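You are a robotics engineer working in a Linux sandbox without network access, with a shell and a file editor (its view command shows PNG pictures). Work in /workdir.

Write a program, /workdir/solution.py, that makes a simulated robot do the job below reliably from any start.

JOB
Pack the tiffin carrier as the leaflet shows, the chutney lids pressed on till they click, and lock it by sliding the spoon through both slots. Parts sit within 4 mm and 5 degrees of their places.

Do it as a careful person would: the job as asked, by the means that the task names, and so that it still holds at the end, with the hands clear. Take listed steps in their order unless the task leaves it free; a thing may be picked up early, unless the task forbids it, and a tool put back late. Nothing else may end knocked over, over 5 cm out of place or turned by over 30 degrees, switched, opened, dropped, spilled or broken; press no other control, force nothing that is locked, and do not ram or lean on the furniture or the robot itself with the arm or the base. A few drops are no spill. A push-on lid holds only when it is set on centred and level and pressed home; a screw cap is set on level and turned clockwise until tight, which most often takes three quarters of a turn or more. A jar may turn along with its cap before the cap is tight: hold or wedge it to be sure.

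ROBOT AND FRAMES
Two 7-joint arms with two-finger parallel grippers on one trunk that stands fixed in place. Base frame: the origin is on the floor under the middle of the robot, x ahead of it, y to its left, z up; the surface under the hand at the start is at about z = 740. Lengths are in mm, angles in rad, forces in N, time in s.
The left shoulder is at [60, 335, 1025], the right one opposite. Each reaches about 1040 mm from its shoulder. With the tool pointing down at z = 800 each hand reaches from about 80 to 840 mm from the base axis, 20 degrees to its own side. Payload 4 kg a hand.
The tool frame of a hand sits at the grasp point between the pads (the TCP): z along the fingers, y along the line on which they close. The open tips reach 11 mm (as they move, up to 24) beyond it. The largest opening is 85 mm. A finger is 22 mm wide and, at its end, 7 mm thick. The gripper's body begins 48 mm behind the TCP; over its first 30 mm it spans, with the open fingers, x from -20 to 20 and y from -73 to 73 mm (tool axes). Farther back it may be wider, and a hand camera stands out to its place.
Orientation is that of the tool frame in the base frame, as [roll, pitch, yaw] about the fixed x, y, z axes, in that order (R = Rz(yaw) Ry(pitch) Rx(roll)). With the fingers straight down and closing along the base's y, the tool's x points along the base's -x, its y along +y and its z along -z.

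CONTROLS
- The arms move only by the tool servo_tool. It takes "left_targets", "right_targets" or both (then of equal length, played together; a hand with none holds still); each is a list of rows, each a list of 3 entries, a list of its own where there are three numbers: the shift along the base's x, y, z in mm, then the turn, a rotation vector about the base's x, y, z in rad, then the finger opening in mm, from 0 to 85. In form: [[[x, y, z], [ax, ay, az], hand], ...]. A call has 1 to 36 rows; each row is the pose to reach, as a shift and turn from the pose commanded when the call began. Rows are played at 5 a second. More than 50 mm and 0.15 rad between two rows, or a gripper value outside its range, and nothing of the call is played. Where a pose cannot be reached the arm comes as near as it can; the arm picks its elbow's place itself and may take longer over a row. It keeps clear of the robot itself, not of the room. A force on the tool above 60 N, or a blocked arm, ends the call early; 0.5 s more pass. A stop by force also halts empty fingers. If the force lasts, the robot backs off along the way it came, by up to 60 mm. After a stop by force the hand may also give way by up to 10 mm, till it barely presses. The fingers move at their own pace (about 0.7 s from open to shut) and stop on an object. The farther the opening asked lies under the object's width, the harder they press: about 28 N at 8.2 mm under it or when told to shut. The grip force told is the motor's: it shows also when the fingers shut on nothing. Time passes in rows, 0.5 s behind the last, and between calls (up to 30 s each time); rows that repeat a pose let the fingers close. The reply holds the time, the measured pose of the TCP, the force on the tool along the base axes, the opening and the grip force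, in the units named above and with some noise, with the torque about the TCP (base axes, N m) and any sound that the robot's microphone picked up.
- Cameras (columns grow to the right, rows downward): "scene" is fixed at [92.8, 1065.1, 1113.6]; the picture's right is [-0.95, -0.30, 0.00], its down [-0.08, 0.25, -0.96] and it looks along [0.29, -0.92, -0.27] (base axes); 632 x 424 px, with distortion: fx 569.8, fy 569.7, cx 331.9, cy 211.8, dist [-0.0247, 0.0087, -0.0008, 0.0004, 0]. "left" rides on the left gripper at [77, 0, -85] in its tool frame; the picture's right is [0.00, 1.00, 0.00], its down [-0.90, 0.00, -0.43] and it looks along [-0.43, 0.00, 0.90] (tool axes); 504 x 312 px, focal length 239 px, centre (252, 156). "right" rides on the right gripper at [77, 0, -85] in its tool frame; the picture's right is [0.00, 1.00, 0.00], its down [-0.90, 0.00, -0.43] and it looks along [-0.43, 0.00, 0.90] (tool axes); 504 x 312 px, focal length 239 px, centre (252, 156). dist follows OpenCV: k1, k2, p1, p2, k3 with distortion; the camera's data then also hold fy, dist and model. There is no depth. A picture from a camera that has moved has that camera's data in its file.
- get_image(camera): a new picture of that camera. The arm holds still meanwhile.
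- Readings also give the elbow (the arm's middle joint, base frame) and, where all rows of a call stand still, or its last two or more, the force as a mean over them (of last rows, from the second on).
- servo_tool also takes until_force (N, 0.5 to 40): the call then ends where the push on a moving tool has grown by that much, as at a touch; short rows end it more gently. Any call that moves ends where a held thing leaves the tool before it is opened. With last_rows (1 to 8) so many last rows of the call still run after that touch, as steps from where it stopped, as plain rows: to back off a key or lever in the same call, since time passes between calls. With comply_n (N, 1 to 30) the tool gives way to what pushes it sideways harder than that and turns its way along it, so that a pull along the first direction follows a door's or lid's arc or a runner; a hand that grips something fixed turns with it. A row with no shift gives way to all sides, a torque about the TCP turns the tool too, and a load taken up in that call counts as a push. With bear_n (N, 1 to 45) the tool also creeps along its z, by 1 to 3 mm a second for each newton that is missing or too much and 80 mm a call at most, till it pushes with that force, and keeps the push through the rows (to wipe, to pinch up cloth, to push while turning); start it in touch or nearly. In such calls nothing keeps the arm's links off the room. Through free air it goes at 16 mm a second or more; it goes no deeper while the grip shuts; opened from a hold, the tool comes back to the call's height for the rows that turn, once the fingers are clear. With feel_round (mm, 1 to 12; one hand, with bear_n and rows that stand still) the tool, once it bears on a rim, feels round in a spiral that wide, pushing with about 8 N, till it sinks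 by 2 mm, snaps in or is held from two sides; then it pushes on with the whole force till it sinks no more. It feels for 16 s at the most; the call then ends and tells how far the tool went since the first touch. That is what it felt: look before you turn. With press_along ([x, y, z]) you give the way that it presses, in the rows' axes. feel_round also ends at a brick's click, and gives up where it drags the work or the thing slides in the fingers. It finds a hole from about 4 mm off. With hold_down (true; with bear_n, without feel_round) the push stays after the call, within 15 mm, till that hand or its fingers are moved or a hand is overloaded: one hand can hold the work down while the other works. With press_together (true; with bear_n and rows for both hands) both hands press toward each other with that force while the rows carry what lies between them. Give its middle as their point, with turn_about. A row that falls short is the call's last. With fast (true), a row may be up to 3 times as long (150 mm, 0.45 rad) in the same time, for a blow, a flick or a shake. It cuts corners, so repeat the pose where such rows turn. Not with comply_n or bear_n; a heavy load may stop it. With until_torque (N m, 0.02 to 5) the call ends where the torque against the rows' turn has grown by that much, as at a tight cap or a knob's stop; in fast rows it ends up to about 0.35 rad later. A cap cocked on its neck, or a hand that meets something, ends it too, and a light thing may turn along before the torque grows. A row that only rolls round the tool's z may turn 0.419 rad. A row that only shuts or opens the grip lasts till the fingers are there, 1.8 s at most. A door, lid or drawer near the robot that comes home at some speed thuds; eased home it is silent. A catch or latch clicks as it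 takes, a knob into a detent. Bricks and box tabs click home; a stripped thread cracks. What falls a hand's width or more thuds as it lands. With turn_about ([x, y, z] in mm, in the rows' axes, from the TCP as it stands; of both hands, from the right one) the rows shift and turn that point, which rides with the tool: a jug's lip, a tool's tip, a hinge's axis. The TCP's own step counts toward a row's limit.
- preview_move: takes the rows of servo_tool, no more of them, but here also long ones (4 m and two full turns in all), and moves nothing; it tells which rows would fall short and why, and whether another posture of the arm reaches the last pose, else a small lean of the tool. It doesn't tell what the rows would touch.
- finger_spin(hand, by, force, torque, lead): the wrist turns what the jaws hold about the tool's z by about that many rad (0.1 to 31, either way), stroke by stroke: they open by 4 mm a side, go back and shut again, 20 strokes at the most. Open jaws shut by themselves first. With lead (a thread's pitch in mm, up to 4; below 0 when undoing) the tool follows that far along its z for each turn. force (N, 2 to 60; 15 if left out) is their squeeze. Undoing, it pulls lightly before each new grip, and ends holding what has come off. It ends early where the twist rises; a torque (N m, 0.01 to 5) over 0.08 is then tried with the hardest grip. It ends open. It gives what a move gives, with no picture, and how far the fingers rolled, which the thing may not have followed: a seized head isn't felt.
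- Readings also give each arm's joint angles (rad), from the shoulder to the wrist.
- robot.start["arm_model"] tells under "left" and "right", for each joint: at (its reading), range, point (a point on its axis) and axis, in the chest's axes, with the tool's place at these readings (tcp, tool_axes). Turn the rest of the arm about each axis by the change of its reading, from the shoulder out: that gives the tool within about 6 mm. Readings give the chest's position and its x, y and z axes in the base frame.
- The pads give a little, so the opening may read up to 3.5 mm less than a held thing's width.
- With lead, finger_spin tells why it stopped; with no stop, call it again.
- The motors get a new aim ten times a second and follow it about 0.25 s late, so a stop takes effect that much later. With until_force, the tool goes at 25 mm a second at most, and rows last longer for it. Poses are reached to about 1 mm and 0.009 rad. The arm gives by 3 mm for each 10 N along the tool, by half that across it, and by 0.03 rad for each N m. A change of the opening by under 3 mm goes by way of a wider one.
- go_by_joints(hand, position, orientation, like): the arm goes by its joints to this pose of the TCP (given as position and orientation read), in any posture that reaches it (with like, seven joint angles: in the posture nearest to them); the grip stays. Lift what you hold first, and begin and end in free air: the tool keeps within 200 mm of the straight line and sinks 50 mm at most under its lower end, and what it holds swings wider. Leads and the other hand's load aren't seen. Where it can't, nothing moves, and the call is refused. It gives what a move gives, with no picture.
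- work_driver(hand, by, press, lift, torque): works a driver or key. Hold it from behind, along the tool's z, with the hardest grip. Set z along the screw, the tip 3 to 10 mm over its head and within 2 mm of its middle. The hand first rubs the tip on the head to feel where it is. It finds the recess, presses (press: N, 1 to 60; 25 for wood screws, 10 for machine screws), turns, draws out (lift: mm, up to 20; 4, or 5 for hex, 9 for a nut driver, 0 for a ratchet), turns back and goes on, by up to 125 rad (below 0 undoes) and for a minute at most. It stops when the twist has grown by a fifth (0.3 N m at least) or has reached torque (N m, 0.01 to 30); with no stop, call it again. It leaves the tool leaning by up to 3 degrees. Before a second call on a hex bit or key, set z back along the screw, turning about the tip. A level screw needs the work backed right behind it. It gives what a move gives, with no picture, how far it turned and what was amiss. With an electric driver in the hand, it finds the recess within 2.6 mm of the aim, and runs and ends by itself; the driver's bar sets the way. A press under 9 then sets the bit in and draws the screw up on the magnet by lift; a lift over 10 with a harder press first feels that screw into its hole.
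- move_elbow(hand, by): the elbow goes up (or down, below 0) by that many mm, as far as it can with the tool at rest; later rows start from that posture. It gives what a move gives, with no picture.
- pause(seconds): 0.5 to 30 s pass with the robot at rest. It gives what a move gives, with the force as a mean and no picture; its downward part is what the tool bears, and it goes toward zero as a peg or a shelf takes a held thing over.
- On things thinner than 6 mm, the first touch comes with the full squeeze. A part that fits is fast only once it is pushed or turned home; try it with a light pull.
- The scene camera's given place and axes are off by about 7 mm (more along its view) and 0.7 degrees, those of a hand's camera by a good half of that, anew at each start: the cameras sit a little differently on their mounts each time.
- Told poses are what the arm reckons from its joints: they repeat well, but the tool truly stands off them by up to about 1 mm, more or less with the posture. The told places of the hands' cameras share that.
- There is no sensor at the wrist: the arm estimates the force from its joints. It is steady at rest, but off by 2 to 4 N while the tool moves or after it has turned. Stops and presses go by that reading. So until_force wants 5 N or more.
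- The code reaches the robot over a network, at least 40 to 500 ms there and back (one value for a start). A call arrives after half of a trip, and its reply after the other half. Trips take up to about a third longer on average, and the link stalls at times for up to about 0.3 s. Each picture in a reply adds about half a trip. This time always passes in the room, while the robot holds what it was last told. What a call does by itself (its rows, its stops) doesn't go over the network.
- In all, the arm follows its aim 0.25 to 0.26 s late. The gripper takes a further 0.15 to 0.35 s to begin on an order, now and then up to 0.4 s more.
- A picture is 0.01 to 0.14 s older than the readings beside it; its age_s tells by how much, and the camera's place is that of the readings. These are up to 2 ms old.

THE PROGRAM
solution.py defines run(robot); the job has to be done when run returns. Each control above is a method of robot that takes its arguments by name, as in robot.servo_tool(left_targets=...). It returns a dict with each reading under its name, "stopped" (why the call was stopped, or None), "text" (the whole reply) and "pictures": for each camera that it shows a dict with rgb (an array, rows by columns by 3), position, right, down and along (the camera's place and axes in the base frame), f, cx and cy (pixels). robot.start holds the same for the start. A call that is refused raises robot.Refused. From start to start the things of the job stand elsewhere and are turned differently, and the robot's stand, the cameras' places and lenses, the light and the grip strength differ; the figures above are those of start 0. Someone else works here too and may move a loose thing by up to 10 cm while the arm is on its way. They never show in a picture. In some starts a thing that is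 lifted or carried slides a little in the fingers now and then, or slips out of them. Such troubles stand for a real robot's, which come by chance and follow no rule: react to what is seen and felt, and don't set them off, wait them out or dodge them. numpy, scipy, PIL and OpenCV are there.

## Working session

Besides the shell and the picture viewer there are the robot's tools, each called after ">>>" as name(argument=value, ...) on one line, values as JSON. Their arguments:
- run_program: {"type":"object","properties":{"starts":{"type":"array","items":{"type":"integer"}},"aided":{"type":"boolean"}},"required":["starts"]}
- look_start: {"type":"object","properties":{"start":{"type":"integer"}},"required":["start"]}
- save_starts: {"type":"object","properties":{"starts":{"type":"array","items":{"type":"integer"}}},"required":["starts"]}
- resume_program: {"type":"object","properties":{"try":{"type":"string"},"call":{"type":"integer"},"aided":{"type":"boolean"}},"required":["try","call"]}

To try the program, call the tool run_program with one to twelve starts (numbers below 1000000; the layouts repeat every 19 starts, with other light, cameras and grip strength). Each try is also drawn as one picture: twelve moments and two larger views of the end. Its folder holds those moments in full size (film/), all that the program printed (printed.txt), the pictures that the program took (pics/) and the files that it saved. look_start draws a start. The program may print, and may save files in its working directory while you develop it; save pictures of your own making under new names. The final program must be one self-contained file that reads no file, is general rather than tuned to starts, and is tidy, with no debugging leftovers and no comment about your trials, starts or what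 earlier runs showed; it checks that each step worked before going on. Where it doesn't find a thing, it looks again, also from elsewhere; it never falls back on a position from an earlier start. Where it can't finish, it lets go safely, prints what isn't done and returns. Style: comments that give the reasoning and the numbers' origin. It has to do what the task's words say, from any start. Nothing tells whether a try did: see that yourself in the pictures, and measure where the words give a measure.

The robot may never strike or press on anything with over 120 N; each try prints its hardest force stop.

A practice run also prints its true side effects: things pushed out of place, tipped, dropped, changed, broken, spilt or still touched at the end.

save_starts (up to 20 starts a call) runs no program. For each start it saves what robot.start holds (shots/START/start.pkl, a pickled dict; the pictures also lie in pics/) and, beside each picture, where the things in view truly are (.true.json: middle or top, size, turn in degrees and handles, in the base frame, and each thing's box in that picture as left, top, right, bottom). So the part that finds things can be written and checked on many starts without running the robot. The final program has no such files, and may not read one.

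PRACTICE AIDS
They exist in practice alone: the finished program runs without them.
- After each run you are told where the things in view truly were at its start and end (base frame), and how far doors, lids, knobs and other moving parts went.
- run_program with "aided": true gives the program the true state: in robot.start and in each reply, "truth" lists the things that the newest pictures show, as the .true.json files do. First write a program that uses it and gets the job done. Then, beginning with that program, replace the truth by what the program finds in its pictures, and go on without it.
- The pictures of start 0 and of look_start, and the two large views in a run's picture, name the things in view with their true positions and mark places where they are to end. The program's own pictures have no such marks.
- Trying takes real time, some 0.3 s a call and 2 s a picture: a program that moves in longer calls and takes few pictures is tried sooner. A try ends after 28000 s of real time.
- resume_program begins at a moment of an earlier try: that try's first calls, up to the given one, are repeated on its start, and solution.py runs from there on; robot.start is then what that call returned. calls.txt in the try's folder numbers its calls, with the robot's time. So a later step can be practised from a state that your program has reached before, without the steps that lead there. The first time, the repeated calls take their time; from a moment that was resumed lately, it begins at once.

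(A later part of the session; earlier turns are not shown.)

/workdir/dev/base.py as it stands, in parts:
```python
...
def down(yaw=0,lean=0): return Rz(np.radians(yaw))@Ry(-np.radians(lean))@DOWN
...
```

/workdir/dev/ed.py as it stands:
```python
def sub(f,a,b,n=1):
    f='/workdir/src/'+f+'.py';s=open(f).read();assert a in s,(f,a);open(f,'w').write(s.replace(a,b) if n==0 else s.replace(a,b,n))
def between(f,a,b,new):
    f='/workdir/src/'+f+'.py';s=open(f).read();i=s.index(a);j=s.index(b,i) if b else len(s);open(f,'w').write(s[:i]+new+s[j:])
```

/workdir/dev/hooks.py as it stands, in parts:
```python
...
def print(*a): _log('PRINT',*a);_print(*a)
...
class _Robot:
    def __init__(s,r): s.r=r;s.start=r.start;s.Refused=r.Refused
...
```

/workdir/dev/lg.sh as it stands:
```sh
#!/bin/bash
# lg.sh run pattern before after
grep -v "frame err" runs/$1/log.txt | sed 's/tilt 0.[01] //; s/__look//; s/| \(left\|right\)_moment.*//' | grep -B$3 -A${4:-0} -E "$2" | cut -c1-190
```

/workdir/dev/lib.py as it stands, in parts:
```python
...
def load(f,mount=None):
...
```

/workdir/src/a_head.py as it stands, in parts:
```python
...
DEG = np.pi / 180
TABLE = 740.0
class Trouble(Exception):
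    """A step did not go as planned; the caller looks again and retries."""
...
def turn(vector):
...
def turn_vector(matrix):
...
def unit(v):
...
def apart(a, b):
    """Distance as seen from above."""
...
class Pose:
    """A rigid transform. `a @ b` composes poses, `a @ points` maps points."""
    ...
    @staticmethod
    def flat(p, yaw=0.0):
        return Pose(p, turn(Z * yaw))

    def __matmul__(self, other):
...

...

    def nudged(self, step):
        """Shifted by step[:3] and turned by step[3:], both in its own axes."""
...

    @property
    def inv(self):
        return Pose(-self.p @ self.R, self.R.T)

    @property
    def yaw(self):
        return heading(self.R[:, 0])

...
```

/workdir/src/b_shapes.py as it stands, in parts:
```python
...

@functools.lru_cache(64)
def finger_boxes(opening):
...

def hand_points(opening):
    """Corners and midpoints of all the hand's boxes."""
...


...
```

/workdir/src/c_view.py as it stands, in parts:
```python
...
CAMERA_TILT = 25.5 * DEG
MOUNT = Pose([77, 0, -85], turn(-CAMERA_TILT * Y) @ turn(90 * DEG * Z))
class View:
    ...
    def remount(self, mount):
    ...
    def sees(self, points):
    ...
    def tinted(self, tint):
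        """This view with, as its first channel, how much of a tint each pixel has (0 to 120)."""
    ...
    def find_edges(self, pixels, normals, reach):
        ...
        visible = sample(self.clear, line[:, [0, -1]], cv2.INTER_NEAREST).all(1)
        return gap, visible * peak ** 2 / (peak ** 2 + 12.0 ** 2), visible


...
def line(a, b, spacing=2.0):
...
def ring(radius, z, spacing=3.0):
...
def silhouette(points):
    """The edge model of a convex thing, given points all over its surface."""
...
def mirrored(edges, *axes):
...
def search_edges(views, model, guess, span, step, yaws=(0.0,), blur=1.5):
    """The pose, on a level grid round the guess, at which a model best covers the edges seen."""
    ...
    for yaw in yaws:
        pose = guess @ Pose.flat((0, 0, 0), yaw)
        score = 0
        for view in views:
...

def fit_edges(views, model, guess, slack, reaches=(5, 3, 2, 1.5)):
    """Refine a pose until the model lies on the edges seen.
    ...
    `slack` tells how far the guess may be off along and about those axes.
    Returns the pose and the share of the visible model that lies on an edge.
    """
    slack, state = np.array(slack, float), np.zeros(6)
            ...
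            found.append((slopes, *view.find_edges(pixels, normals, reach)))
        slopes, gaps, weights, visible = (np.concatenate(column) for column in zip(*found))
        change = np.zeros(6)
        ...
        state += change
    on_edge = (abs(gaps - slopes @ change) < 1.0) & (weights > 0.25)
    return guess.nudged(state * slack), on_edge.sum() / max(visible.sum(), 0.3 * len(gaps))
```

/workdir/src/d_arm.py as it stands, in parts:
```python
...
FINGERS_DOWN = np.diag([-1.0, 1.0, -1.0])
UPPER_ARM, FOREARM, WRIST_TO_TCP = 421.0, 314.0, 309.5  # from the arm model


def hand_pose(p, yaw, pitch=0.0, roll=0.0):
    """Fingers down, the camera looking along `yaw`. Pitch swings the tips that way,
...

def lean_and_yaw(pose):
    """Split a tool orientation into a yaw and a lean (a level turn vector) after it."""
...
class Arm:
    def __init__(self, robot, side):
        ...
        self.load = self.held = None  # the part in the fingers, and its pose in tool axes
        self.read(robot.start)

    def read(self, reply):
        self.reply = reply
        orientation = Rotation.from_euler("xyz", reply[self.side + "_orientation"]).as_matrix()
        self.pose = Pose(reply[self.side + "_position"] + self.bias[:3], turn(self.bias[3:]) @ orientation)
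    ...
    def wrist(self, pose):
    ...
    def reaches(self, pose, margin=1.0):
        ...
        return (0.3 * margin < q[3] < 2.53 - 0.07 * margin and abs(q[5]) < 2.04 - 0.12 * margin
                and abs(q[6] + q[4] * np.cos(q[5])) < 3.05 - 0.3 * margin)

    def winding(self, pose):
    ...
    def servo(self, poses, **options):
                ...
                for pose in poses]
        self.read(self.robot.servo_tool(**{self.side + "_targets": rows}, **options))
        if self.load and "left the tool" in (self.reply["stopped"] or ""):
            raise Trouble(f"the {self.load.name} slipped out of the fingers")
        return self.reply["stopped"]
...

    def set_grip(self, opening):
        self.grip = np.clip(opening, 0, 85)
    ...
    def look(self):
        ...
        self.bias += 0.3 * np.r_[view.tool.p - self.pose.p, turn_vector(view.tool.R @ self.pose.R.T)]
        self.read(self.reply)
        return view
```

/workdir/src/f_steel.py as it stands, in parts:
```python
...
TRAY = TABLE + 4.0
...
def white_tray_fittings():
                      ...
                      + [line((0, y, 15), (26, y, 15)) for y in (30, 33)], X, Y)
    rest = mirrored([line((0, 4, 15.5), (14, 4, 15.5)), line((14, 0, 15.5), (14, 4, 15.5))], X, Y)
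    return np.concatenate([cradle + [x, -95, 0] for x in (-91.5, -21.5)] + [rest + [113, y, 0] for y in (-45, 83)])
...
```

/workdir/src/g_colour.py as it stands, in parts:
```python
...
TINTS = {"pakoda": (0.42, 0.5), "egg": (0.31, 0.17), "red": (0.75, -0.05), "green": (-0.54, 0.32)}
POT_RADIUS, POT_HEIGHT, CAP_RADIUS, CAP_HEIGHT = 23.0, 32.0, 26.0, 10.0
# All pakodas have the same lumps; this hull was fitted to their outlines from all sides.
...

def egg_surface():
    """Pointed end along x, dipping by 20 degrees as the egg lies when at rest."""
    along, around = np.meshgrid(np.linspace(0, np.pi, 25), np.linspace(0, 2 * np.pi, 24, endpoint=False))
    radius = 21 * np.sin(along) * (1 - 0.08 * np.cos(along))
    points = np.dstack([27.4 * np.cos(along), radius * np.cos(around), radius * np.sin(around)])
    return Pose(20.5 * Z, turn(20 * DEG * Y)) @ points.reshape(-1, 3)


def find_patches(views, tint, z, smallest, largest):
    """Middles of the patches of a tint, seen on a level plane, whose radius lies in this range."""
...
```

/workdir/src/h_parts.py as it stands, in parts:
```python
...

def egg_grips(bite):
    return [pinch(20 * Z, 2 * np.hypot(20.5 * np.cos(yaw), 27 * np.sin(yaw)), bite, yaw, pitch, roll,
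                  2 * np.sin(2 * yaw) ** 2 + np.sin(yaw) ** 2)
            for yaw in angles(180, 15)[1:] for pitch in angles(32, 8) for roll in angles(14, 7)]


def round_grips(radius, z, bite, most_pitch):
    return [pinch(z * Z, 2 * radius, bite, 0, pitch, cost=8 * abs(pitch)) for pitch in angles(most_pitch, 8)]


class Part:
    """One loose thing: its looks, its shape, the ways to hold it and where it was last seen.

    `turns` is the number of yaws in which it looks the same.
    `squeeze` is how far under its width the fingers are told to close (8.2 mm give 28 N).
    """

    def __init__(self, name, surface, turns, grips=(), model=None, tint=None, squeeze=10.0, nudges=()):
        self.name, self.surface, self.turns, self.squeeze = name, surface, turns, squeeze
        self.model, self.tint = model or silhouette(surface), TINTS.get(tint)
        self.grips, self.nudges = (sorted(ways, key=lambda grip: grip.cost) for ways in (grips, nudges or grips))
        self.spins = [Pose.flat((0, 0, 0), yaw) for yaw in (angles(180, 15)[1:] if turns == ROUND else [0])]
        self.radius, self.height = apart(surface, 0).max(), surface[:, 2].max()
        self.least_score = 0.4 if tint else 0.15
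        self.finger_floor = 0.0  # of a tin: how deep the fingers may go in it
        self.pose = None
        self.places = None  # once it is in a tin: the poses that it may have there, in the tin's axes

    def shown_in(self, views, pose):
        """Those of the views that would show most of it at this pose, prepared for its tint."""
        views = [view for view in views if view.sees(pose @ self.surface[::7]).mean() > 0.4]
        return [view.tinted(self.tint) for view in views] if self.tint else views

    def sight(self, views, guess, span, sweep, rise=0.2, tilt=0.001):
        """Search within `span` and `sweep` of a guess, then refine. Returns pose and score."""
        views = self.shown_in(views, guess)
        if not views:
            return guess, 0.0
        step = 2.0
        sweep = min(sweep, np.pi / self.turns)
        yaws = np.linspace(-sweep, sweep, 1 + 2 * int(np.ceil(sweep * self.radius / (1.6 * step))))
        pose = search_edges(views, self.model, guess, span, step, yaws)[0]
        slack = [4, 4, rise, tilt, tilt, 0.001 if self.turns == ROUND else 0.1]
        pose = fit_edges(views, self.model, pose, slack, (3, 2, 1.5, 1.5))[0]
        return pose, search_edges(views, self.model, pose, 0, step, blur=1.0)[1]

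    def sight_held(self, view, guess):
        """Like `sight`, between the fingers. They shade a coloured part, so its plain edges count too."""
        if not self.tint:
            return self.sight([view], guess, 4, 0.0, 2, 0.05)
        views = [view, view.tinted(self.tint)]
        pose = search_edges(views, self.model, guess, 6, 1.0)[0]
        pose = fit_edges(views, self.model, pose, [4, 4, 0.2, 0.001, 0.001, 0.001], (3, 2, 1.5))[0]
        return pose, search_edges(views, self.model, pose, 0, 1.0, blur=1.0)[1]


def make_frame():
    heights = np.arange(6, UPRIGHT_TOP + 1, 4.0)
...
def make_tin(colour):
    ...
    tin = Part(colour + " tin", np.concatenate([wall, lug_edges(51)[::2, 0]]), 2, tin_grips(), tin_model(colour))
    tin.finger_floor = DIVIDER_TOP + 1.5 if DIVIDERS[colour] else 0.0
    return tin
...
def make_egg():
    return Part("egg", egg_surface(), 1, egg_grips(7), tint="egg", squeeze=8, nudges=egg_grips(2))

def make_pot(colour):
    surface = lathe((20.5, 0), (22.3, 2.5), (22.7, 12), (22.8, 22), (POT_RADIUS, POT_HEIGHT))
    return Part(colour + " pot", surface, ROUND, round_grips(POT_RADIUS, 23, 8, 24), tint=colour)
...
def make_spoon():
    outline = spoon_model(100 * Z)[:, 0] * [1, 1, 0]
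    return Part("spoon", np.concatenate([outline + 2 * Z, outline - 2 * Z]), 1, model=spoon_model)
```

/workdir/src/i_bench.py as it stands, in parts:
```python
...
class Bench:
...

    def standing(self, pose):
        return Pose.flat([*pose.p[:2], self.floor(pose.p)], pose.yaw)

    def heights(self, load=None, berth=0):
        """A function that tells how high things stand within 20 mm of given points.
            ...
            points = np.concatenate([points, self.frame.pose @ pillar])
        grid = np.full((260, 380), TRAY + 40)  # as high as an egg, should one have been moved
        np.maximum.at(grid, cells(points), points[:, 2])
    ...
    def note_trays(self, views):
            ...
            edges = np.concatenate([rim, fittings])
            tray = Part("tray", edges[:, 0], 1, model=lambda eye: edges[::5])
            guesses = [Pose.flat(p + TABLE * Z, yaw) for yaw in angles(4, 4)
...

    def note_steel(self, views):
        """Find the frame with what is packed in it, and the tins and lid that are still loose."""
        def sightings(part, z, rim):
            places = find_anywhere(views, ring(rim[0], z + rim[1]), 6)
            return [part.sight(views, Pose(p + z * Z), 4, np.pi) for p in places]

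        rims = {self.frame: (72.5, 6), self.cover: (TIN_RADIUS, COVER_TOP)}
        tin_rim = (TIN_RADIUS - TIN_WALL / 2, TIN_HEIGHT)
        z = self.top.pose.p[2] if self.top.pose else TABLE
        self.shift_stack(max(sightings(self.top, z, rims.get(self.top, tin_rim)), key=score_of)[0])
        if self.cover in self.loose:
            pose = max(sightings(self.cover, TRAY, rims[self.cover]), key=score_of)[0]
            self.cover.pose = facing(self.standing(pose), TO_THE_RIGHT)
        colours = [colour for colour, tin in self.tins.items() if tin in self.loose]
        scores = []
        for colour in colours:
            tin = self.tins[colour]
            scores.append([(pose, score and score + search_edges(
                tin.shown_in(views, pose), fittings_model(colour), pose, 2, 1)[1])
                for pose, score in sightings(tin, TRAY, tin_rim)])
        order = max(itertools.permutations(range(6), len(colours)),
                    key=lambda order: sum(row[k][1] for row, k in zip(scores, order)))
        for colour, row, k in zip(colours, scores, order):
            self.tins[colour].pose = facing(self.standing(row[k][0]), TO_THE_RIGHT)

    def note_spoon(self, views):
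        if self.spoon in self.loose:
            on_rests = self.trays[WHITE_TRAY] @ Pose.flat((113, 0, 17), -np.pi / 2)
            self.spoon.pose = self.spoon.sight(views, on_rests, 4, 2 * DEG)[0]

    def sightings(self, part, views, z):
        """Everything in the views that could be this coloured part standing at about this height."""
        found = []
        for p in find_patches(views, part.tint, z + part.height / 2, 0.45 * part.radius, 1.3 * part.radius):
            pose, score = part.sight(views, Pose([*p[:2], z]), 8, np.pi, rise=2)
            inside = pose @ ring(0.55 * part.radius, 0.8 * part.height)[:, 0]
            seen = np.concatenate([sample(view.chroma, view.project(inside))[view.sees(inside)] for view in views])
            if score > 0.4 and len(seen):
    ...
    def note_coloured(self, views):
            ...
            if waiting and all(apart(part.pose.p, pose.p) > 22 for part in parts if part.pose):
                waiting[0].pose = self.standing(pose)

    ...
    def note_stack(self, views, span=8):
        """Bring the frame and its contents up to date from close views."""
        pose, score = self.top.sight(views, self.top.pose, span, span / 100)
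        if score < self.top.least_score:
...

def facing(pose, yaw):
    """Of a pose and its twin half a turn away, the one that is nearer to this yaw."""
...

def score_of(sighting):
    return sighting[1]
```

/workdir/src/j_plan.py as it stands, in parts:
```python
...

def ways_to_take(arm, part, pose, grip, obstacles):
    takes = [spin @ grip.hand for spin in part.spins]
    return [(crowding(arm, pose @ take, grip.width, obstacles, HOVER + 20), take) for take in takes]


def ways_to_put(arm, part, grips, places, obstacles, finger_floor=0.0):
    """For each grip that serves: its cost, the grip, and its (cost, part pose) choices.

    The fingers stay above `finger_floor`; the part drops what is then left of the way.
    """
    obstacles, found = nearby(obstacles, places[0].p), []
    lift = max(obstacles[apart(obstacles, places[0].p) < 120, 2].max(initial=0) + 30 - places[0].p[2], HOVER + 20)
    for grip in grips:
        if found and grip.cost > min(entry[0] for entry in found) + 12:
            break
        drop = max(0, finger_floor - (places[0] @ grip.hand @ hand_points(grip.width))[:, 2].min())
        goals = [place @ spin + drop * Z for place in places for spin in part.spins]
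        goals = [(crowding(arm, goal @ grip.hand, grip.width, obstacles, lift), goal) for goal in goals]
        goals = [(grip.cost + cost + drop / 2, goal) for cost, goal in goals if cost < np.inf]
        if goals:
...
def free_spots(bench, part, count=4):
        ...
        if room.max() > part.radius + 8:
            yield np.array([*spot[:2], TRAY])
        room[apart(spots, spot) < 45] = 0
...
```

View /workdir/tmp/a.png

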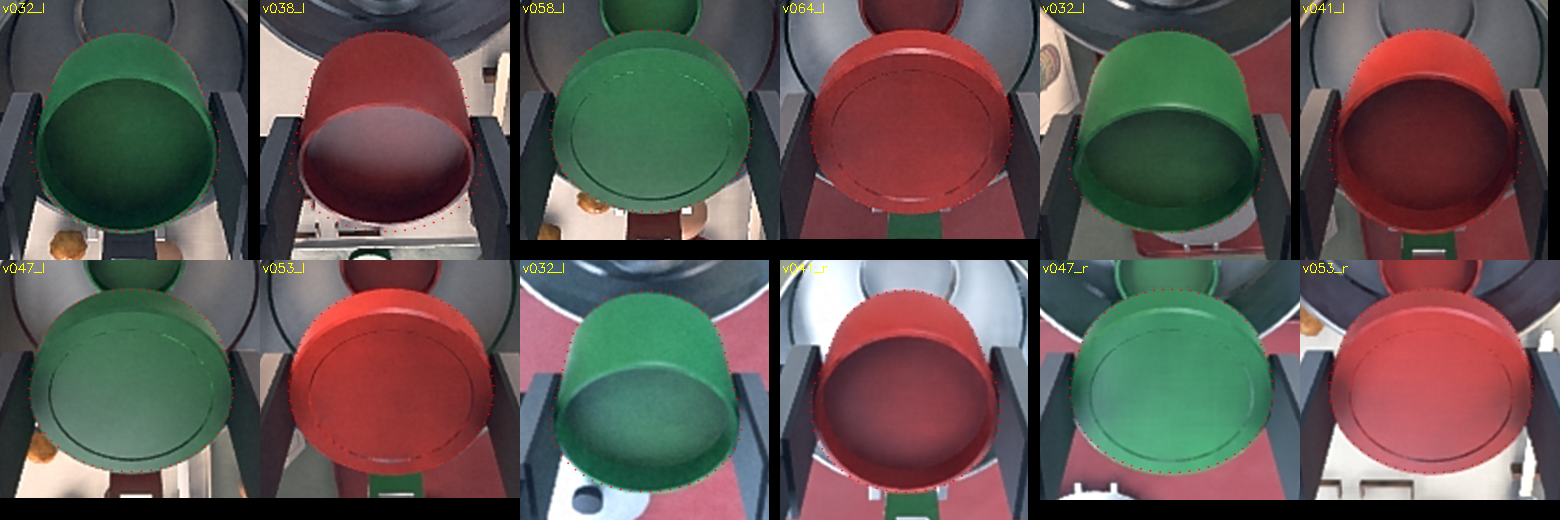

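```bash
cd /workdir && cat > dev/t22.py <<'EOF'
exec(open('/workdir/dev/lib.py').read())
B=Bench();A=[B.frame,*B.tins.values(),B.cover,B.spoon,*B.pakodas,*B.eggs,*B.pots.values(),*B.caps.values()]
S=[]
for run in ('010_start2','010_start24','010_start27'):
    F=sorted(glob.glob(f'runs/{run}/v*.pkl'))
    for f,g in zip(F,F[1:]):
        if 'check_load' in f and 'check_load' in g:
            v=load(f);st=load(g).d['state'];a=st['arms'][st['arm']];part=A[a[3]]
            if part in B.pots.values() and not (run=='010_start2' and 'v038' in f): S.append(('held',v,part,v.tool@Pose(*a[4])))
        elif '_take' in f and 'check_load' in g:
            v=load(f);st=load(g).d['state'];a=st['arms'][st['arm']];part=A[a[3]]
            if part in B.pots.values(): S.append(('hover',v,part,Pose(*st['poses'][a[3]])))
print(len(S))
for R,H,r0,r1 in [(23,32,20.5,22.3)]+list(itertools.product((22,22.5),(30,31,32),(19.5,20.5),(21.3,22))):
    m=silhouette(lathe((r0,0),(r1,2.5),(R,H)));sc=[];dz=[]
    for k,v,part,g in S:
        vs=[v,v.tinted(part.tint)]
        p,s=fit_edges(vs,m,g,[4,4,4,.001,.001,.001],(5,3,2,1.5));sc.append(search_edges(vs,m,p,0,1,blur=.6)[1]);dz.append(p.p[2]-g.p[2])
    print(R,H,r0,r1,*[f"{kk} {np.mean([s for s,e in zip(sc,S) if e[0]==kk]):.3f} dz {np.mean([s for s,e in zip(dz,S) if e[0]==kk]):.1f}" for kk in ('held','hover')])
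V=[load(f) for f in sorted(glob.glob('runs/010_start24/v*.pkl'))];st=V[-1].d['state']
V=[v for v in V if '_take' in v.name or 'look_down' in v.name or 'overview' in v.name]
for v in V: v.remount(Pose(*st['arms'][v.side=='right'][0]))
for size in (WHITE_TRAY,RED_TRAY):
    T=Pose(*st['trays'][size]);print(size)
    for z in range(0,25,2):
        row=[]
        for d in range(-8,5):
            e=T@mirrored([line((size[0]+d,0,z),(size[0]+d,size[1]-20,z)),line((0,size[1]+d,z),(size[0]-20,size[1]+d,z))],X,Y)
            row.append(sum(search_edges([v],lambda eye:e,Pose(),0,1,blur=.7)[1] for v in V))
        print(z,(np.array(row)*10).round().astype(int))
EOF
python dev/t22.py
```

```text
13
23 32 20.5 22.3 held 0.589 dz -1.0 hover 0.824 dz -1.7
22 30 19.5 21.3 held 0.584 dz 5.1 hover 0.823 dz 6.4
22 30 19.5 22 held 0.587 dz 3.9 hover 0.824 dz 4.9
22 30 20.5 21.3 held 0.586 dz 4.9 hover 0.823 dz 6.4
22 30 20.5 22 held 0.587 dz 3.9 hover 0.824 dz 4.9
22 31 19.5 21.3 held 0.588 dz 3.7 hover 0.825 dz 5.1
22 31 19.5 22 held 0.595 dz 2.5 hover 0.824 dz 3.5
22 31 20.5 21.3 held 0.589 dz 3.5 hover 0.825 dz 5.0
22 31 20.5 22 held 0.595 dz 2.5 hover 0.824 dz 3.6
22 32 19.5 21.3 held 0.590 dz 2.3 hover 0.825 dz 3.7
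22 32 19.5 22 held 0.600 dz 1.1 hover 0.822 dz 2.1
22 32 20.5 21.3 held 0.589 dz 2.0 hover 0.824 dz 3.7
22 32 20.5 22 held 0.600 dz 1.0 hover 0.822 dz 2.2
22.5 30 19.5 21.3 held 0.577 dz 4.3 hover 0.812 dz 4.6
22.5 30 19.5 22 held 0.584 dz 3.1 hover 0.822 dz 3.3
22.5 30 20.5 21.3 held 0.577 dz 4.2 hover 0.813 dz 4.5
22.5 30 20.5 22 held 0.584 dz 3.1 hover 0.822 dz 3.3
22.5 31 19.5 21.3 held 0.580 dz 2.9 hover 0.816 dz 3.3
22.5 31 19.5 22 held 0.591 dz 1.7 hover 0.825 dz 2.0
22.5 31 20.5 21.3 held 0.580 dz 2.7 hover 0.816 dz 3.2
22.5 31 20.5 22 held 0.591 dz 1.7 hover 0.825 dz 2.0
22.5 32 19.5 21.3 held 0.582 dz 1.4 hover 0.819 dz 1.9
22.5 32 19.5 22 held 0.595 dz 0.3 hover 0.826 dz 0.7
22.5 32 20.5 21.3 held 0.581 dz 1.2 hover 0.818 dz 1.8
22.5 32 20.5 22 held 0.596 dz 0.3 hover 0.826 dz 0.8
(138, 148)
0 [31 38 44 49 55 60 63 63 62 60 56 53 54]
2 [28 36 44 52 58 62 64 65 64 62 59 56 57]
4 [28 36 45 53 58 62 64 64 65 64 63 62 61]
6 [29 36 43 51 57 60 61 63 66 68 69 69 65]
8 [31 35 41 48 53 56 59 64 69 74 76 74 67]
10 [32 35 38 42 47 53 60 67 74 78 79 74 64]
12 [33 34 36 38 44 53 62 69 75 79 77 70 59]
14 [32 33 35 39 45 53 61 68 73 74 70 63 53]
16 [31 34 38 42 46 52 59 65 68 66 63 57 49]
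18 [33 37 41 44 46 49 55 59 60 59 56 51 44]
20 [35 38 42 44 45 46 49 52 53 52 49 45 40]
22 [36 39 42 43 42 43 44 45 46 46 43 40 37]
24 [36 39 40 39 39 40 40 39 39 40 38 35 34]
(154, 174)
0 [25 30 33 35 37 40 43 48 51 51 48 44 41]
2 [25 30 35 38 40 42 46 50 53 51 48 45 44]
4 [24 30 37 41 43 44 47 50 53 53 52 49 44]
6 [25 30 37 43 45 45 47 51 55 58 56 50 42]
8 [25 31 38 43 45 45 50 55 59 60 56 48 38]
10 [27 32 36 40 43 49 56 59 61 59 53 43 33]
12 [28 32 35 38 44 54 61 61 59 54 46 37 29]
14 [28 32 35 40 47 56 61 60 55 47 39 31 26]
16 [29 33 37 42 48 55 58 56 50 41 33 27 25]
18 [31 35 38 42 47 51 53 52 46 37 29 25 24]
20 [34 36 39 41 44 46 46 46 42 35 27 23 23]
22 [34 36 38 40 40 41 40 40 37 33 27 23 22]
24 [34 35 37 37 37 38 36 34 31 29 27 24 22]
```

```bash
cd /workdir && grep -h "grip -6" runs/010_*/log.txt | awk '{print $6}' | sort -n | tr '\n' ' '; echo; grep -h "left the tool" runs/010_*/log.txt | head -2 | cut -c1-260; dev/lg.sh 010_start4 "PRINT the yellow" 8 | cut -c1-170; dev/lg.sh 010_start6 "PRINT the red tin slipped" 5 3| cut -c1-170;  dev/lg.sh 010_start6 "PRINT the red tin caught" 6 | grep -E "sight|feel" | cut -c1-170; cat dev/t12.py
```

```text
3.8 3.8 3.8 3.9 3.9 3.9 3.9 4.0 4.0 4.0 4.0 4.0 4.0 4.0 4.0 4.0 4.0 4.0 4.0 4.0 4.0 4.0 4.1 4.1 4.1 5.0 
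552s c325 STOP stopped in row 1 (left hand): the held thing left the tool; the commanded pose is now the measured one
554s c326 STOP stopped in row 4 (left hand): the held thing left the tool; the commanded pose is now the measured one
185s c90 PLAN yellow tin left direct 0.0 [0 0 0] goal [422.2 115.7 798. ] 0.0s real 289
189s c92   grip 21.0 -> 20.8 0.1 F [-0.9 -0.4 -0.1]
191s c95 look v021_l_take [387.  478.5 846.2] [-89   0   0] w 20.8 q3 -0.2
191s c95   sight yellow tin 0.51 [320.5 478.2 743.4] yaw -90.2 moved [ 0.   0.3 -0.4] [ 0.   0.  -0.7] err [ 1.5 -0.8 -0.6] yaw -0.2 ttilt 0
195s c96   feel_to left 0.5 [-0.  -0.2 -0.4] z 795.1 F [1.3 1.5 0.3]
196s c97   grip -6.0 -> 4.0 40.0 F [1.  1.7 0.5]
200s c100 look v022_l_check_load [387.2 478.4 845.1] [-90   0   0] w 4.4 q3 -0.2
200s c100   sight yellow tin 0.03 [326.8 482.5 793.1] yaw -89.8 tilt 0.7 moved [5.6 4.2 0.5] [0.4 0.3 0.3] err [ 5.5  3.4 24.1] yaw -0.8 ttilt 3
200s c100 PRINT the yellow tin has shifted in the fingers
576s c263   feel_to left 0.4 [-0.2  0.2 -0.4] z 795.4 F [-0.3 -0.2  0.7]
578s c264   grip -6.0 -> 4.0 19.7 F [-0.4 -0.3  0.5]
582s c267 look v050_l_check_load [665.  357.8 845.1] [-93   0   0] w 4.0 q3 -0.1
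582s c267   sight red tin 0.32 [599.1 360.9 790.2] yaw -92.9 tilt 0.2 moved [-0.1 -1.  -2.8] [ 0.1 -0.4  0.4] err [ 1.   0.9 -2.8] yaw 0.1 ttilt 1
585s c268 STOP stopped in row 9 (left hand): the held thing left the tool; the commanded pose is now the measured one
585s c268 PRINT the red tin slipped out of the fingers
588s c270   grip 4.0 -> 4.0 0.1 F [0.4 0.3 0.8]
602s c277 look v051_l_overview [ 442.2  129.2 1069.8] [-180  -26    0] w 84.8 q3 -0.5
607s c280 look v052_l_overview [ 442.8  440.2 1070.9] [-180  -25    0] w 84.8 q3 0.2
171s c72   sight red tin 0.29 [560.  177.1 970.5] yaw -95.4 tilt 0.6 moved [0.4 0.3 0.4] [0.4 0.2 0. ] err [2.8 2.  0.5] yaw -0.4 ttilt 0
181s c77   feel_to left 178.7 [  0.6   0.6 178.7] z 974.2 F [-0.4  1.3 -0.8]
298s c133   sight red tin 0.35 [598.8 365.4 791.6] yaw -90.2 tilt 0.9 moved [-0.2 -0.4 -1.6] [-0.5 -0.9  0.6] err [ 2.   1.7 -1.4] yaw -0.2 ttilt 1
306s c137   sight red tin 0.34 [558.4 173.9 968.9] yaw -94.7 tilt 0.9 moved [ 0.1  0.2 -0.3] [ 0.8 -0.1  0.3] err [ 1.9  2.  -2.1] yaw 0.3 ttilt 1
314s c141   feel_to left 177.0 [ -0.3   0.1 177. ] z 972.7 F [-0.6  0.7  0.4]
448s c203   sight red tin 0.33 [557.  174.5 970. ] yaw -95.1 tilt 1.2 moved [ 0.   0.6 -0.3] [ 1.   0.5 -0.1] err [ 1.6  2.1 -2. ] yaw -0.1 ttilt 1
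458s c208   feel_to left 176.6 [  1.8   1.1 176.6] z 972.1 F [ 0.7  0.5 -1.2]
exec(open('/workdir/dev/lib.py').read())
NM={'frame':'frame','red tin':'red-b','yellow tin':'yellow-b','green tin':'green-b','tiffin lid':'tiffin lid','spoon':'spoon','pakoda':'pakoda','egg':'egg','red pot':'tomato','green pot':'mint'}
C=pickle.load(open('dev/cal7.pkl','rb'));ims=[]
for s in map(int,sys.argv[1:]):
    al=survey(s);vs=[al[k] for k in (4,5,10,11)];T=truth(s);t0=time.time()
    B=Bench();B.note_fixtures(al,Pose(*C[s,'sheet']));t1=time.time();B.note_steel(vs);t2=time.time();B.note_spoon(vs);B.note_coloured(vs)
    o=[]
    for p in B.loose+B.packed:
        if p.pose is None: o.append(p.name+' MISSING');continue
        if p.name not in NM: continue
        t=min([t for t in T if NM[p.name] in t['name']],key=lambda t:apart(p.pose.p,t['centre']))
        o.append(f"{p.name[:5]} {apart(p.pose.p,t['centre']):.1f}/{wrap(p.pose.yaw/DEG-t['yaw'],360/p.turns):.0f}")
    print(s,', '.join(o),f'{t1-t0:.0f} {t2-t1:.0f} {time.time()-t2:.0f}s')
    pickle.dump(dict(parts=[(p.pose.p,p.pose.R) if p.pose else None for p in B.loose+B.packed],fixed=B.fixed,trays={k:(v.p,v.R) for k,v in B.trays.items()}),open(f'tmp/bench{s}.pkl','wb'))
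    ims+=[overlay(vs[0],[B.obstacles()],2),overlay(vs[2],[B.obstacles()],2)]
tiles(ims[:4],2,'tmp/a.png',(1000,620))
```

```bash
cd /workdir && cp -r src tmp/src_010
cat > tmp/e.py <<'EOF'
exec(open('dev/ed.py').read())
# --- arm
sub('d_arm','''UPPER_ARM, FOREARM, WRIST_TO_TCP = 421.0, 314.0, 309.5  # from the arm model
''','''UPPER_ARM, FOREARM, WRIST_TO_TCP = 421.0, 314.0, 309.5  # from the arm model
MAST = np.array([-66.0, 0.0, 0.0])  # the pole between the arms, 60 thick
''')
sub('d_arm','''def lean_and_yaw(pose):''','''def aimed(eye, point, yaw):
    """The hand pose that puts the camera at `eye`, looking at a point."""
    along = unit(point - eye)
    swing = turn(unit(np.cross(-Z, along)) * np.arccos(-along[2]))
    hand = Pose(R=swing) @ hand_pose((0, 0, 0), yaw, -CAMERA_TILT)
    return hand + (eye - hand @ MOUNT.p)


def lean_and_yaw(pose):''')
sub('d_arm','''        self.read(robot.start)

    def read(self, reply):
        self.reply = reply
''','''        self.sounds = ""
        self.take_in(robot.start)

    def take_in(self, reply):
        self.reply = reply
        self.sounds += str(reply.get("heard") or "")
        self.read()

    def read(self):
        reply = self.reply
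''')
sub('d_arm','self.read(self.robot','self.take_in(self.robot',0)
sub('d_arm','self.read(self.reply)','self.read()')
sub('d_arm','''                and abs(q[6] + q[4] * np.cos(q[5])) < 3.05 - 0.3 * margin)''','''                and abs(q[6] + q[4] * np.cos(q[5])) < 3.05 - 0.3 * margin
                and apart(self.wrist(pose) + self.shoulder, MAST) > 110)''')
sub('d_arm','''        if self.load and "left the tool" in (self.reply["stopped"] or ""):
''','''        if self.load and (self.opening < self.grip + 1 or "left the tool" in (self.reply["stopped"] or "")):
''')
sub('d_arm','''    def set_grip(self, opening):''','''    def feel_in(self, goal, near, shifts):
        """Lower a part to within `near` of its seat; if it catches on an edge, try it a little to the side."""
        for tries, shift in enumerate([0 * Z, *shifts]):
            if tries:
                self.move(self.pose + 3 * Z)
                self.move(Pose([*(goal.p + shift)[:2], self.pose.p[2]], goal.R))
            left = self.feel_to(goal + shift, near=near)
            if left < near:
                return
        raise Trouble(f"the {self.load.name} caught {left:.0f} mm above its seat")

    def set_grip(self, opening):''')
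# --- colour
sub('g_colour','23.0, 32.0, 26.0, 10.0','22.4, 32.0, 26.0, 10.0')
between('g_colour','def egg_surface','def find_patches','''def egg_surface():
    """Its origin is its middle, x runs to its pointed end."""
    along, around = np.meshgrid(np.linspace(0, np.pi, 25), np.linspace(0, 2 * np.pi, 24, endpoint=False))
    radius = 21 * np.sin(along) * (1 - 0.08 * np.cos(along))
    return np.dstack([27.4 * np.cos(along), radius * np.cos(around), radius * np.sin(around)]).reshape(-1, 3)


''')
sub('a_head','''    def flat(p, yaw=0.0):
        return Pose(p, turn(Z * yaw))
''','''    def flat(p, yaw=0.0, dip=0.0):
        return Pose(p, turn(Z * yaw) @ turn(Y * dip))
''')
sub('a_head','''    @property
    def tilt(self):''','''    @property
    def dip(self):
        return -np.arcsin(self.R[2, 0])

    @property
    def tilt(self):''')
# --- parts
between('h_parts','def egg_grips','def round_grips','''def egg_grips(bite):
    """End to end, or nearly: beside an egg the tin has no room for a finger."""
    return [pinch((0, 0, 0), 2 * np.hypot(20.5 * np.sin(skew), 27 * np.cos(skew)), bite, side + skew, pitch, roll,
                  (skew / (20 * DEG)) ** 2)
            for side in (-np.pi / 2, np.pi / 2) for skew in angles(80, 10) for pitch in angles(24, 8)
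            for roll in angles(10, 5) if abs(skew) < 45 * DEG or not roll]


def spoon_grips():
    """Close to the bowl, so that the tip gets through both slots before the fingers meet the
    upright. There a rest leaves room only for a corner of the pads. The shallow grip is for
    a spoon that lies flat."""
    ways = [(65, 8, 30, 0), (65, 7, 25, 2), (65, 5.5, 20, 4), (54, 2.5, 0, 10)]
    return [pinch(x * X, 11, bite, yaw, side * lean * DEG, aside=side * 11 * np.sign(lean), cost=cost + 4 * yaw)
            for x, bite, lean, cost in ways for yaw, side in ((0, -1), (np.pi, 1))]


''')
between('h_parts','    def __init__(self, name','def make_frame','''    def __init__(self, name, surface, turns, grips=(), model=None, tint=None, squeeze=10.0, nudges=()):
        self.name, self.surface, self.turns, self.squeeze = name, surface, turns, squeeze
        self.model, self.tint = model or silhouette(surface), TINTS.get(tint)
        self.grips, self.nudges = (sorted(ways, key=lambda grip: grip.cost) for ways in (grips, nudges or grips))
        self.spins = [Pose.flat((0, 0, 0), yaw) for yaw in (angles(180, 15)[1:] if turns == ROUND else [0])]
        self.radius = apart(surface, 0).max()
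        self.bottom, self.top = surface[:, 2].min(), surface[:, 2].max()
        self.least_score = 0.4 if tint else 0.15
        self.dips = [0.0]  # the slopes of its x axis at which it can lie
        self.finger_floor = 0.0  # of a tin: how deep the fingers may go in it
        self.failed_grips = []
        self.pose = None
        self.places = None  # once it is in a tin: the poses that it may have there, in the tin's axes

    def shown_in(self, views, pose):
        """Those of the views that would show most of it at this pose, prepared for its tint."""
        views = [view for view in views if view.sees(pose @ self.surface[::7]).mean() > 0.3]
        return [view.tinted(self.tint) for view in views] if self.tint else views

    def sight(self, views, guess, span, sweep, rise=0.2, dip=0.001):
        """Search within `span` and `sweep` of a guess, then refine. Returns pose and score."""
        views = self.shown_in(views, guess)
        if not views:
            return guess, 0.0
        step = 2.0
        sweep = min(sweep, np.pi / self.turns)
        yaws = np.linspace(-sweep, sweep, 1 + 2 * int(np.ceil(sweep * self.radius / (1.6 * step))))
        pose = search_edges(views, self.model, guess, span, step, yaws)[0]
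        return self.refine(views, pose, [4, 4, rise, 0.001, dip, 0.001 if self.turns == ROUND else 0.1])

    def refine(self, views, guess, slack):
        pose = fit_edges(views, self.model, guess, slack)
        return pose, search_edges(views, self.model, pose, 0, 1.0, blur=1.0)[1]

    def sight_held(self, view, guess):
        """Like `sight`, between the fingers, where it may have slid down. They shade a coloured
        part, so its plain edges count too."""
        views = [view, view.tinted(self.tint)] if self.tint else [view]
        slid = max((search_edges(views, self.model, guess + -way * Z, 0 if self.tint else 3, 1.5)
                    for way in np.arange(0, 28, 1.5)), key=score_of)[0]
        if not self.tint:
            return self.refine(views, slid, [3, 3, 3, 0.05, 0.05, 0.05])
        # A small part's size tells its distance poorly, so height and place are not both left free.
        return max(self.refine(views, slid, [0.05, 0.05, 3, 0.001, 0.001, 0.001]),
                   self.refine(views, guess, [3, 3, 0.05, 0.001, 0.001, 0.001]), key=score_of)


''')
sub('h_parts','''    return Part("egg", egg_surface(), 1, egg_grips(7), tint="egg", squeeze=8, nudges=egg_grips(2))''','''    egg = Part("egg", egg_surface(), 1, egg_grips(6), tint="egg", squeeze=8, nudges=egg_grips(1.5))
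    egg.dips = [2 * DEG, 20 * DEG]
    return egg''')
sub('h_parts','(20.5, 0), (22.3, 2.5), (22.7, 12), (22.8, 22), (POT_RADIUS, POT_HEIGHT)','(20.5, 0), (22.1, 2.5), (22.2, 12), (22.3, 22), (POT_RADIUS, POT_HEIGHT)')
sub('h_parts','''np.concatenate([outline + 2 * Z, outline - 2 * Z]), 1, model=spoon_model)''','''np.concatenate([outline + 3 * Z, outline - 3 * Z]), 1, spoon_grips(), spoon_model)''')
sub('h_parts','DIVIDER_TOP + 1.5 if','DIVIDER_TOP + 1 if')
# --- view
sub('c_view','''        pose = guess @ Pose.flat((0, 0, 0), yaw)
''','''        pose = Pose(guess.p, turn(Z * yaw) @ guess.R)
''')
sub('c_view','reaches=(5, 3, 2, 1.5))','reaches=(3, 2, 1.5, 1.5))')
sub('c_view','''    Returns the pose and the share of the visible model that lies on an edge.
''','')
sub('c_view','slopes, gaps, weights, visible =','slopes, gaps, weights =')
between('c_view','    on_edge =','','''    return guess.nudged(state * slack)


def score_of(sighting):
    return sighting[1]


''')
sub('c_view','''(peak ** 2 + 12.0 ** 2), visible''','''(peak ** 2 + 12.0 ** 2)''')
between('i_bench','def score_of','','')
between('i_bench','    def standing(self','    def heights','''    def resting(self, part, pose):
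        return Pose.flat([*pose.p[:2], self.floor(pose.p) - part.bottom], pose.yaw)

''')
sub('i_bench','TRAY + 40)  # as high as an egg, should','TRAY + TIN_HEIGHT)  # as high as a tin, should')
between('i_bench','    def note_steel','    def note_spoon','''    def note_steel(self, views):
        """Find the frame with what is packed in it, and the tins and lid that are still loose."""
        def sightings(part, z):
            radius, height = rims.get(part, (TIN_RADIUS - TIN_WALL / 2, TIN_HEIGHT))
            places = find_anywhere(views, ring(radius, z + height), 6)
            return [part.sight(views, Pose(p + z * Z), 4, np.pi) for p in places]

        def with_marks(part, model, found):
            """The rims look alike, so what sets a part apart counts once more."""
            return [(pose, score and score + search_edges(part.shown_in(views, pose), model, pose, 2, 1)[1])
                    for pose, score in found]

        rims = {self.frame: (72.5, 6), self.cover: (TIN_RADIUS, COVER_TOP)}
        rise = self.top.pose.p[2] - TABLE if self.top.pose else 0
        stacks = with_marks(self.top, lambda eye: self.bare_uprights(eye) - rise * Z, sightings(self.top, TABLE + rise))
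        self.shift_stack(max(stacks, key=score_of)[0])
        marks = {tin: fittings_model(colour) for colour, tin in self.tins.items()}
        marks[self.cover] = lambda eye: ring(KNOB_RADIUS, KNOB_TOP)
        found = {part: [(pose, score * (apart(pose.p, self.frame.pose.p) > 120))
                        for pose, score in with_marks(part, model, sightings(part, TRAY))]
                 for part, model in marks.items() if part in self.loose}
        choices = [choice for choice in itertools.product(*found.values())
                   if all(apart(a.p, b.p) > 100 for (a, _), (b, _) in itertools.combinations(choice, 2))]
        for part, (pose, _) in zip(found, max(choices, key=lambda choice: sum(map(score_of, choice)), default=())):
            part.pose = facing(self.resting(part, pose), TO_THE_RIGHT)

    def bare_uprights(self, eye):
        covered = 12 if self.top is self.frame else self.top.pose.p[2] - TABLE + self.top.top
        return upright_edges(eye, min(covered, 172))

''')
between('i_bench','        for p in find_patches(views, part.tint','            seen = np.conc','''        middle = z + (part.top - part.bottom) / 2
        for p in find_patches(views, part.tint, middle, 0.45 * part.radius, 1.3 * part.radius):
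            pose, score = part.sight(views, Pose([*p[:2], z - part.bottom]), 8, np.pi, rise=2)
            inside = pose @ ring(0.55 * part.radius, 0.75 * part.top)[:, 0]
''')
sub('i_bench','waiting[0].pose = self.standing(pose)','waiting[0].pose = self.resting(waiting[0], pose)')
between('i_bench','        pose, score = self.top.sight(views, self.top.pose, span','def facing','''        pose, score = self.top.sight(views, self.top.pose, span, span / 100, rise=1)
        if score < self.top.least_score:
            raise Trouble("the frame is not where it was")
        self.shift_stack(pose)
        if self.top is not self.frame:
            self.frame.pose = fit_edges(views, self.bare_uprights, self.frame.pose, [0.5, 0.5, 0.01, 1e-4, 1e-4, 0.007])


''')
sub('i_bench','''            tray = Part("tray", edges[:, 0], 1, model=lambda eye: edges[::5])''','''            surface = np.concatenate([edges, tray_rim(*np.add(size, 2)), tray_rim(*np.add(size, -2))])[:, 0]
            tray = Part("tray", surface, 1, model=lambda eye: edges[::5])''')
sub('f_steel','''    rest = mirrored([line((0, 4, 15.5), (14, 4, 15.5)), line((14, 0, 15.5), (14, 4, 15.5))], X, Y)''','''    rest = mirrored([line((0, 4, 15.5), (14, 4, 15.5)), line((14, 0, 15.5), (14, 4, 15.5))], X, Y)''')
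# --- planning
sub('j_plan','grip.cost + cost + drop / 2, goal','grip.cost + cost + drop, goal')
between('j_plan','def ways_to_take','def ways_to_put','''def ways_to_take(arm, part, pose, grip, obstacles):
    """(cost, hand pose in the part's axes) for each way to apply a grip."""
    floor = TABLE if pose.p[2] + part.bottom < TRAY - 2 else TRAY
    if lowest(pose @ grip.hand, grip.width) < floor:
        return [(np.inf, grip.hand)]
    distrust = sum(12 * np.exp(-np.linalg.norm(turn_vector(grip.hand.R @ failed.hand.R.T)) / 0.3)
                   for failed in part.failed_grips)
    takes = [spin @ grip.hand for spin in part.spins]
    return [(distrust + crowding(arm, pose @ take, grip.width, obstacles, HOVER + 20), take) for take in takes]


def lowest(hand, width):
    return (hand @ hand_points(width))[:, 2].min()


''')
sub('j_plan','finger_floor - (places[0] @ grip.hand @ hand_points(grip.width))[:, 2].min())','finger_floor - lowest(places[0] @ grip.hand, grip.width))')
sub('j_plan','yield np.array([*spot[:2], TRAY])','yield np.array([*spot[:2], TRAY - part.bottom])')
sub('b_shapes','def hand_points','@functools.lru_cache(256)\ndef hand_points')
sub('b_shapes','lru_cache(64)','lru_cache(256)')
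EOF
python tmp/e.py && grep -n "fit_edges\|\.height\|standing" src/*.py
```

```text
src/c_view.py:177:def fit_edges(views, model, guess, slack, reaches=(3, 2, 1.5, 1.5)):
src/h_parts.py:108:        pose = fit_edges(views, self.model, guess, slack)
src/i_bench.py:114:        """Everything in the views that could be this coloured part standing at about this height."""
src/i_bench.py:161:            self.frame.pose = fit_edges(views, self.bare_uprights, self.frame.pose, [0.5, 0.5, 0.01, 1e-4, 1e-4, 0.007])
src/k_hands.py:75:        heights = self.bench.heights(arm.load, berth=100)
src/k_hands.py:90:        heights = self.bench.heights()
src/k_hands.py:113:        view = self.look_down(part.pose.p + part.height * Z, 200 + part.radius)
src/l_job.py:40:            part.pose = bench.standing(part.pose)
```

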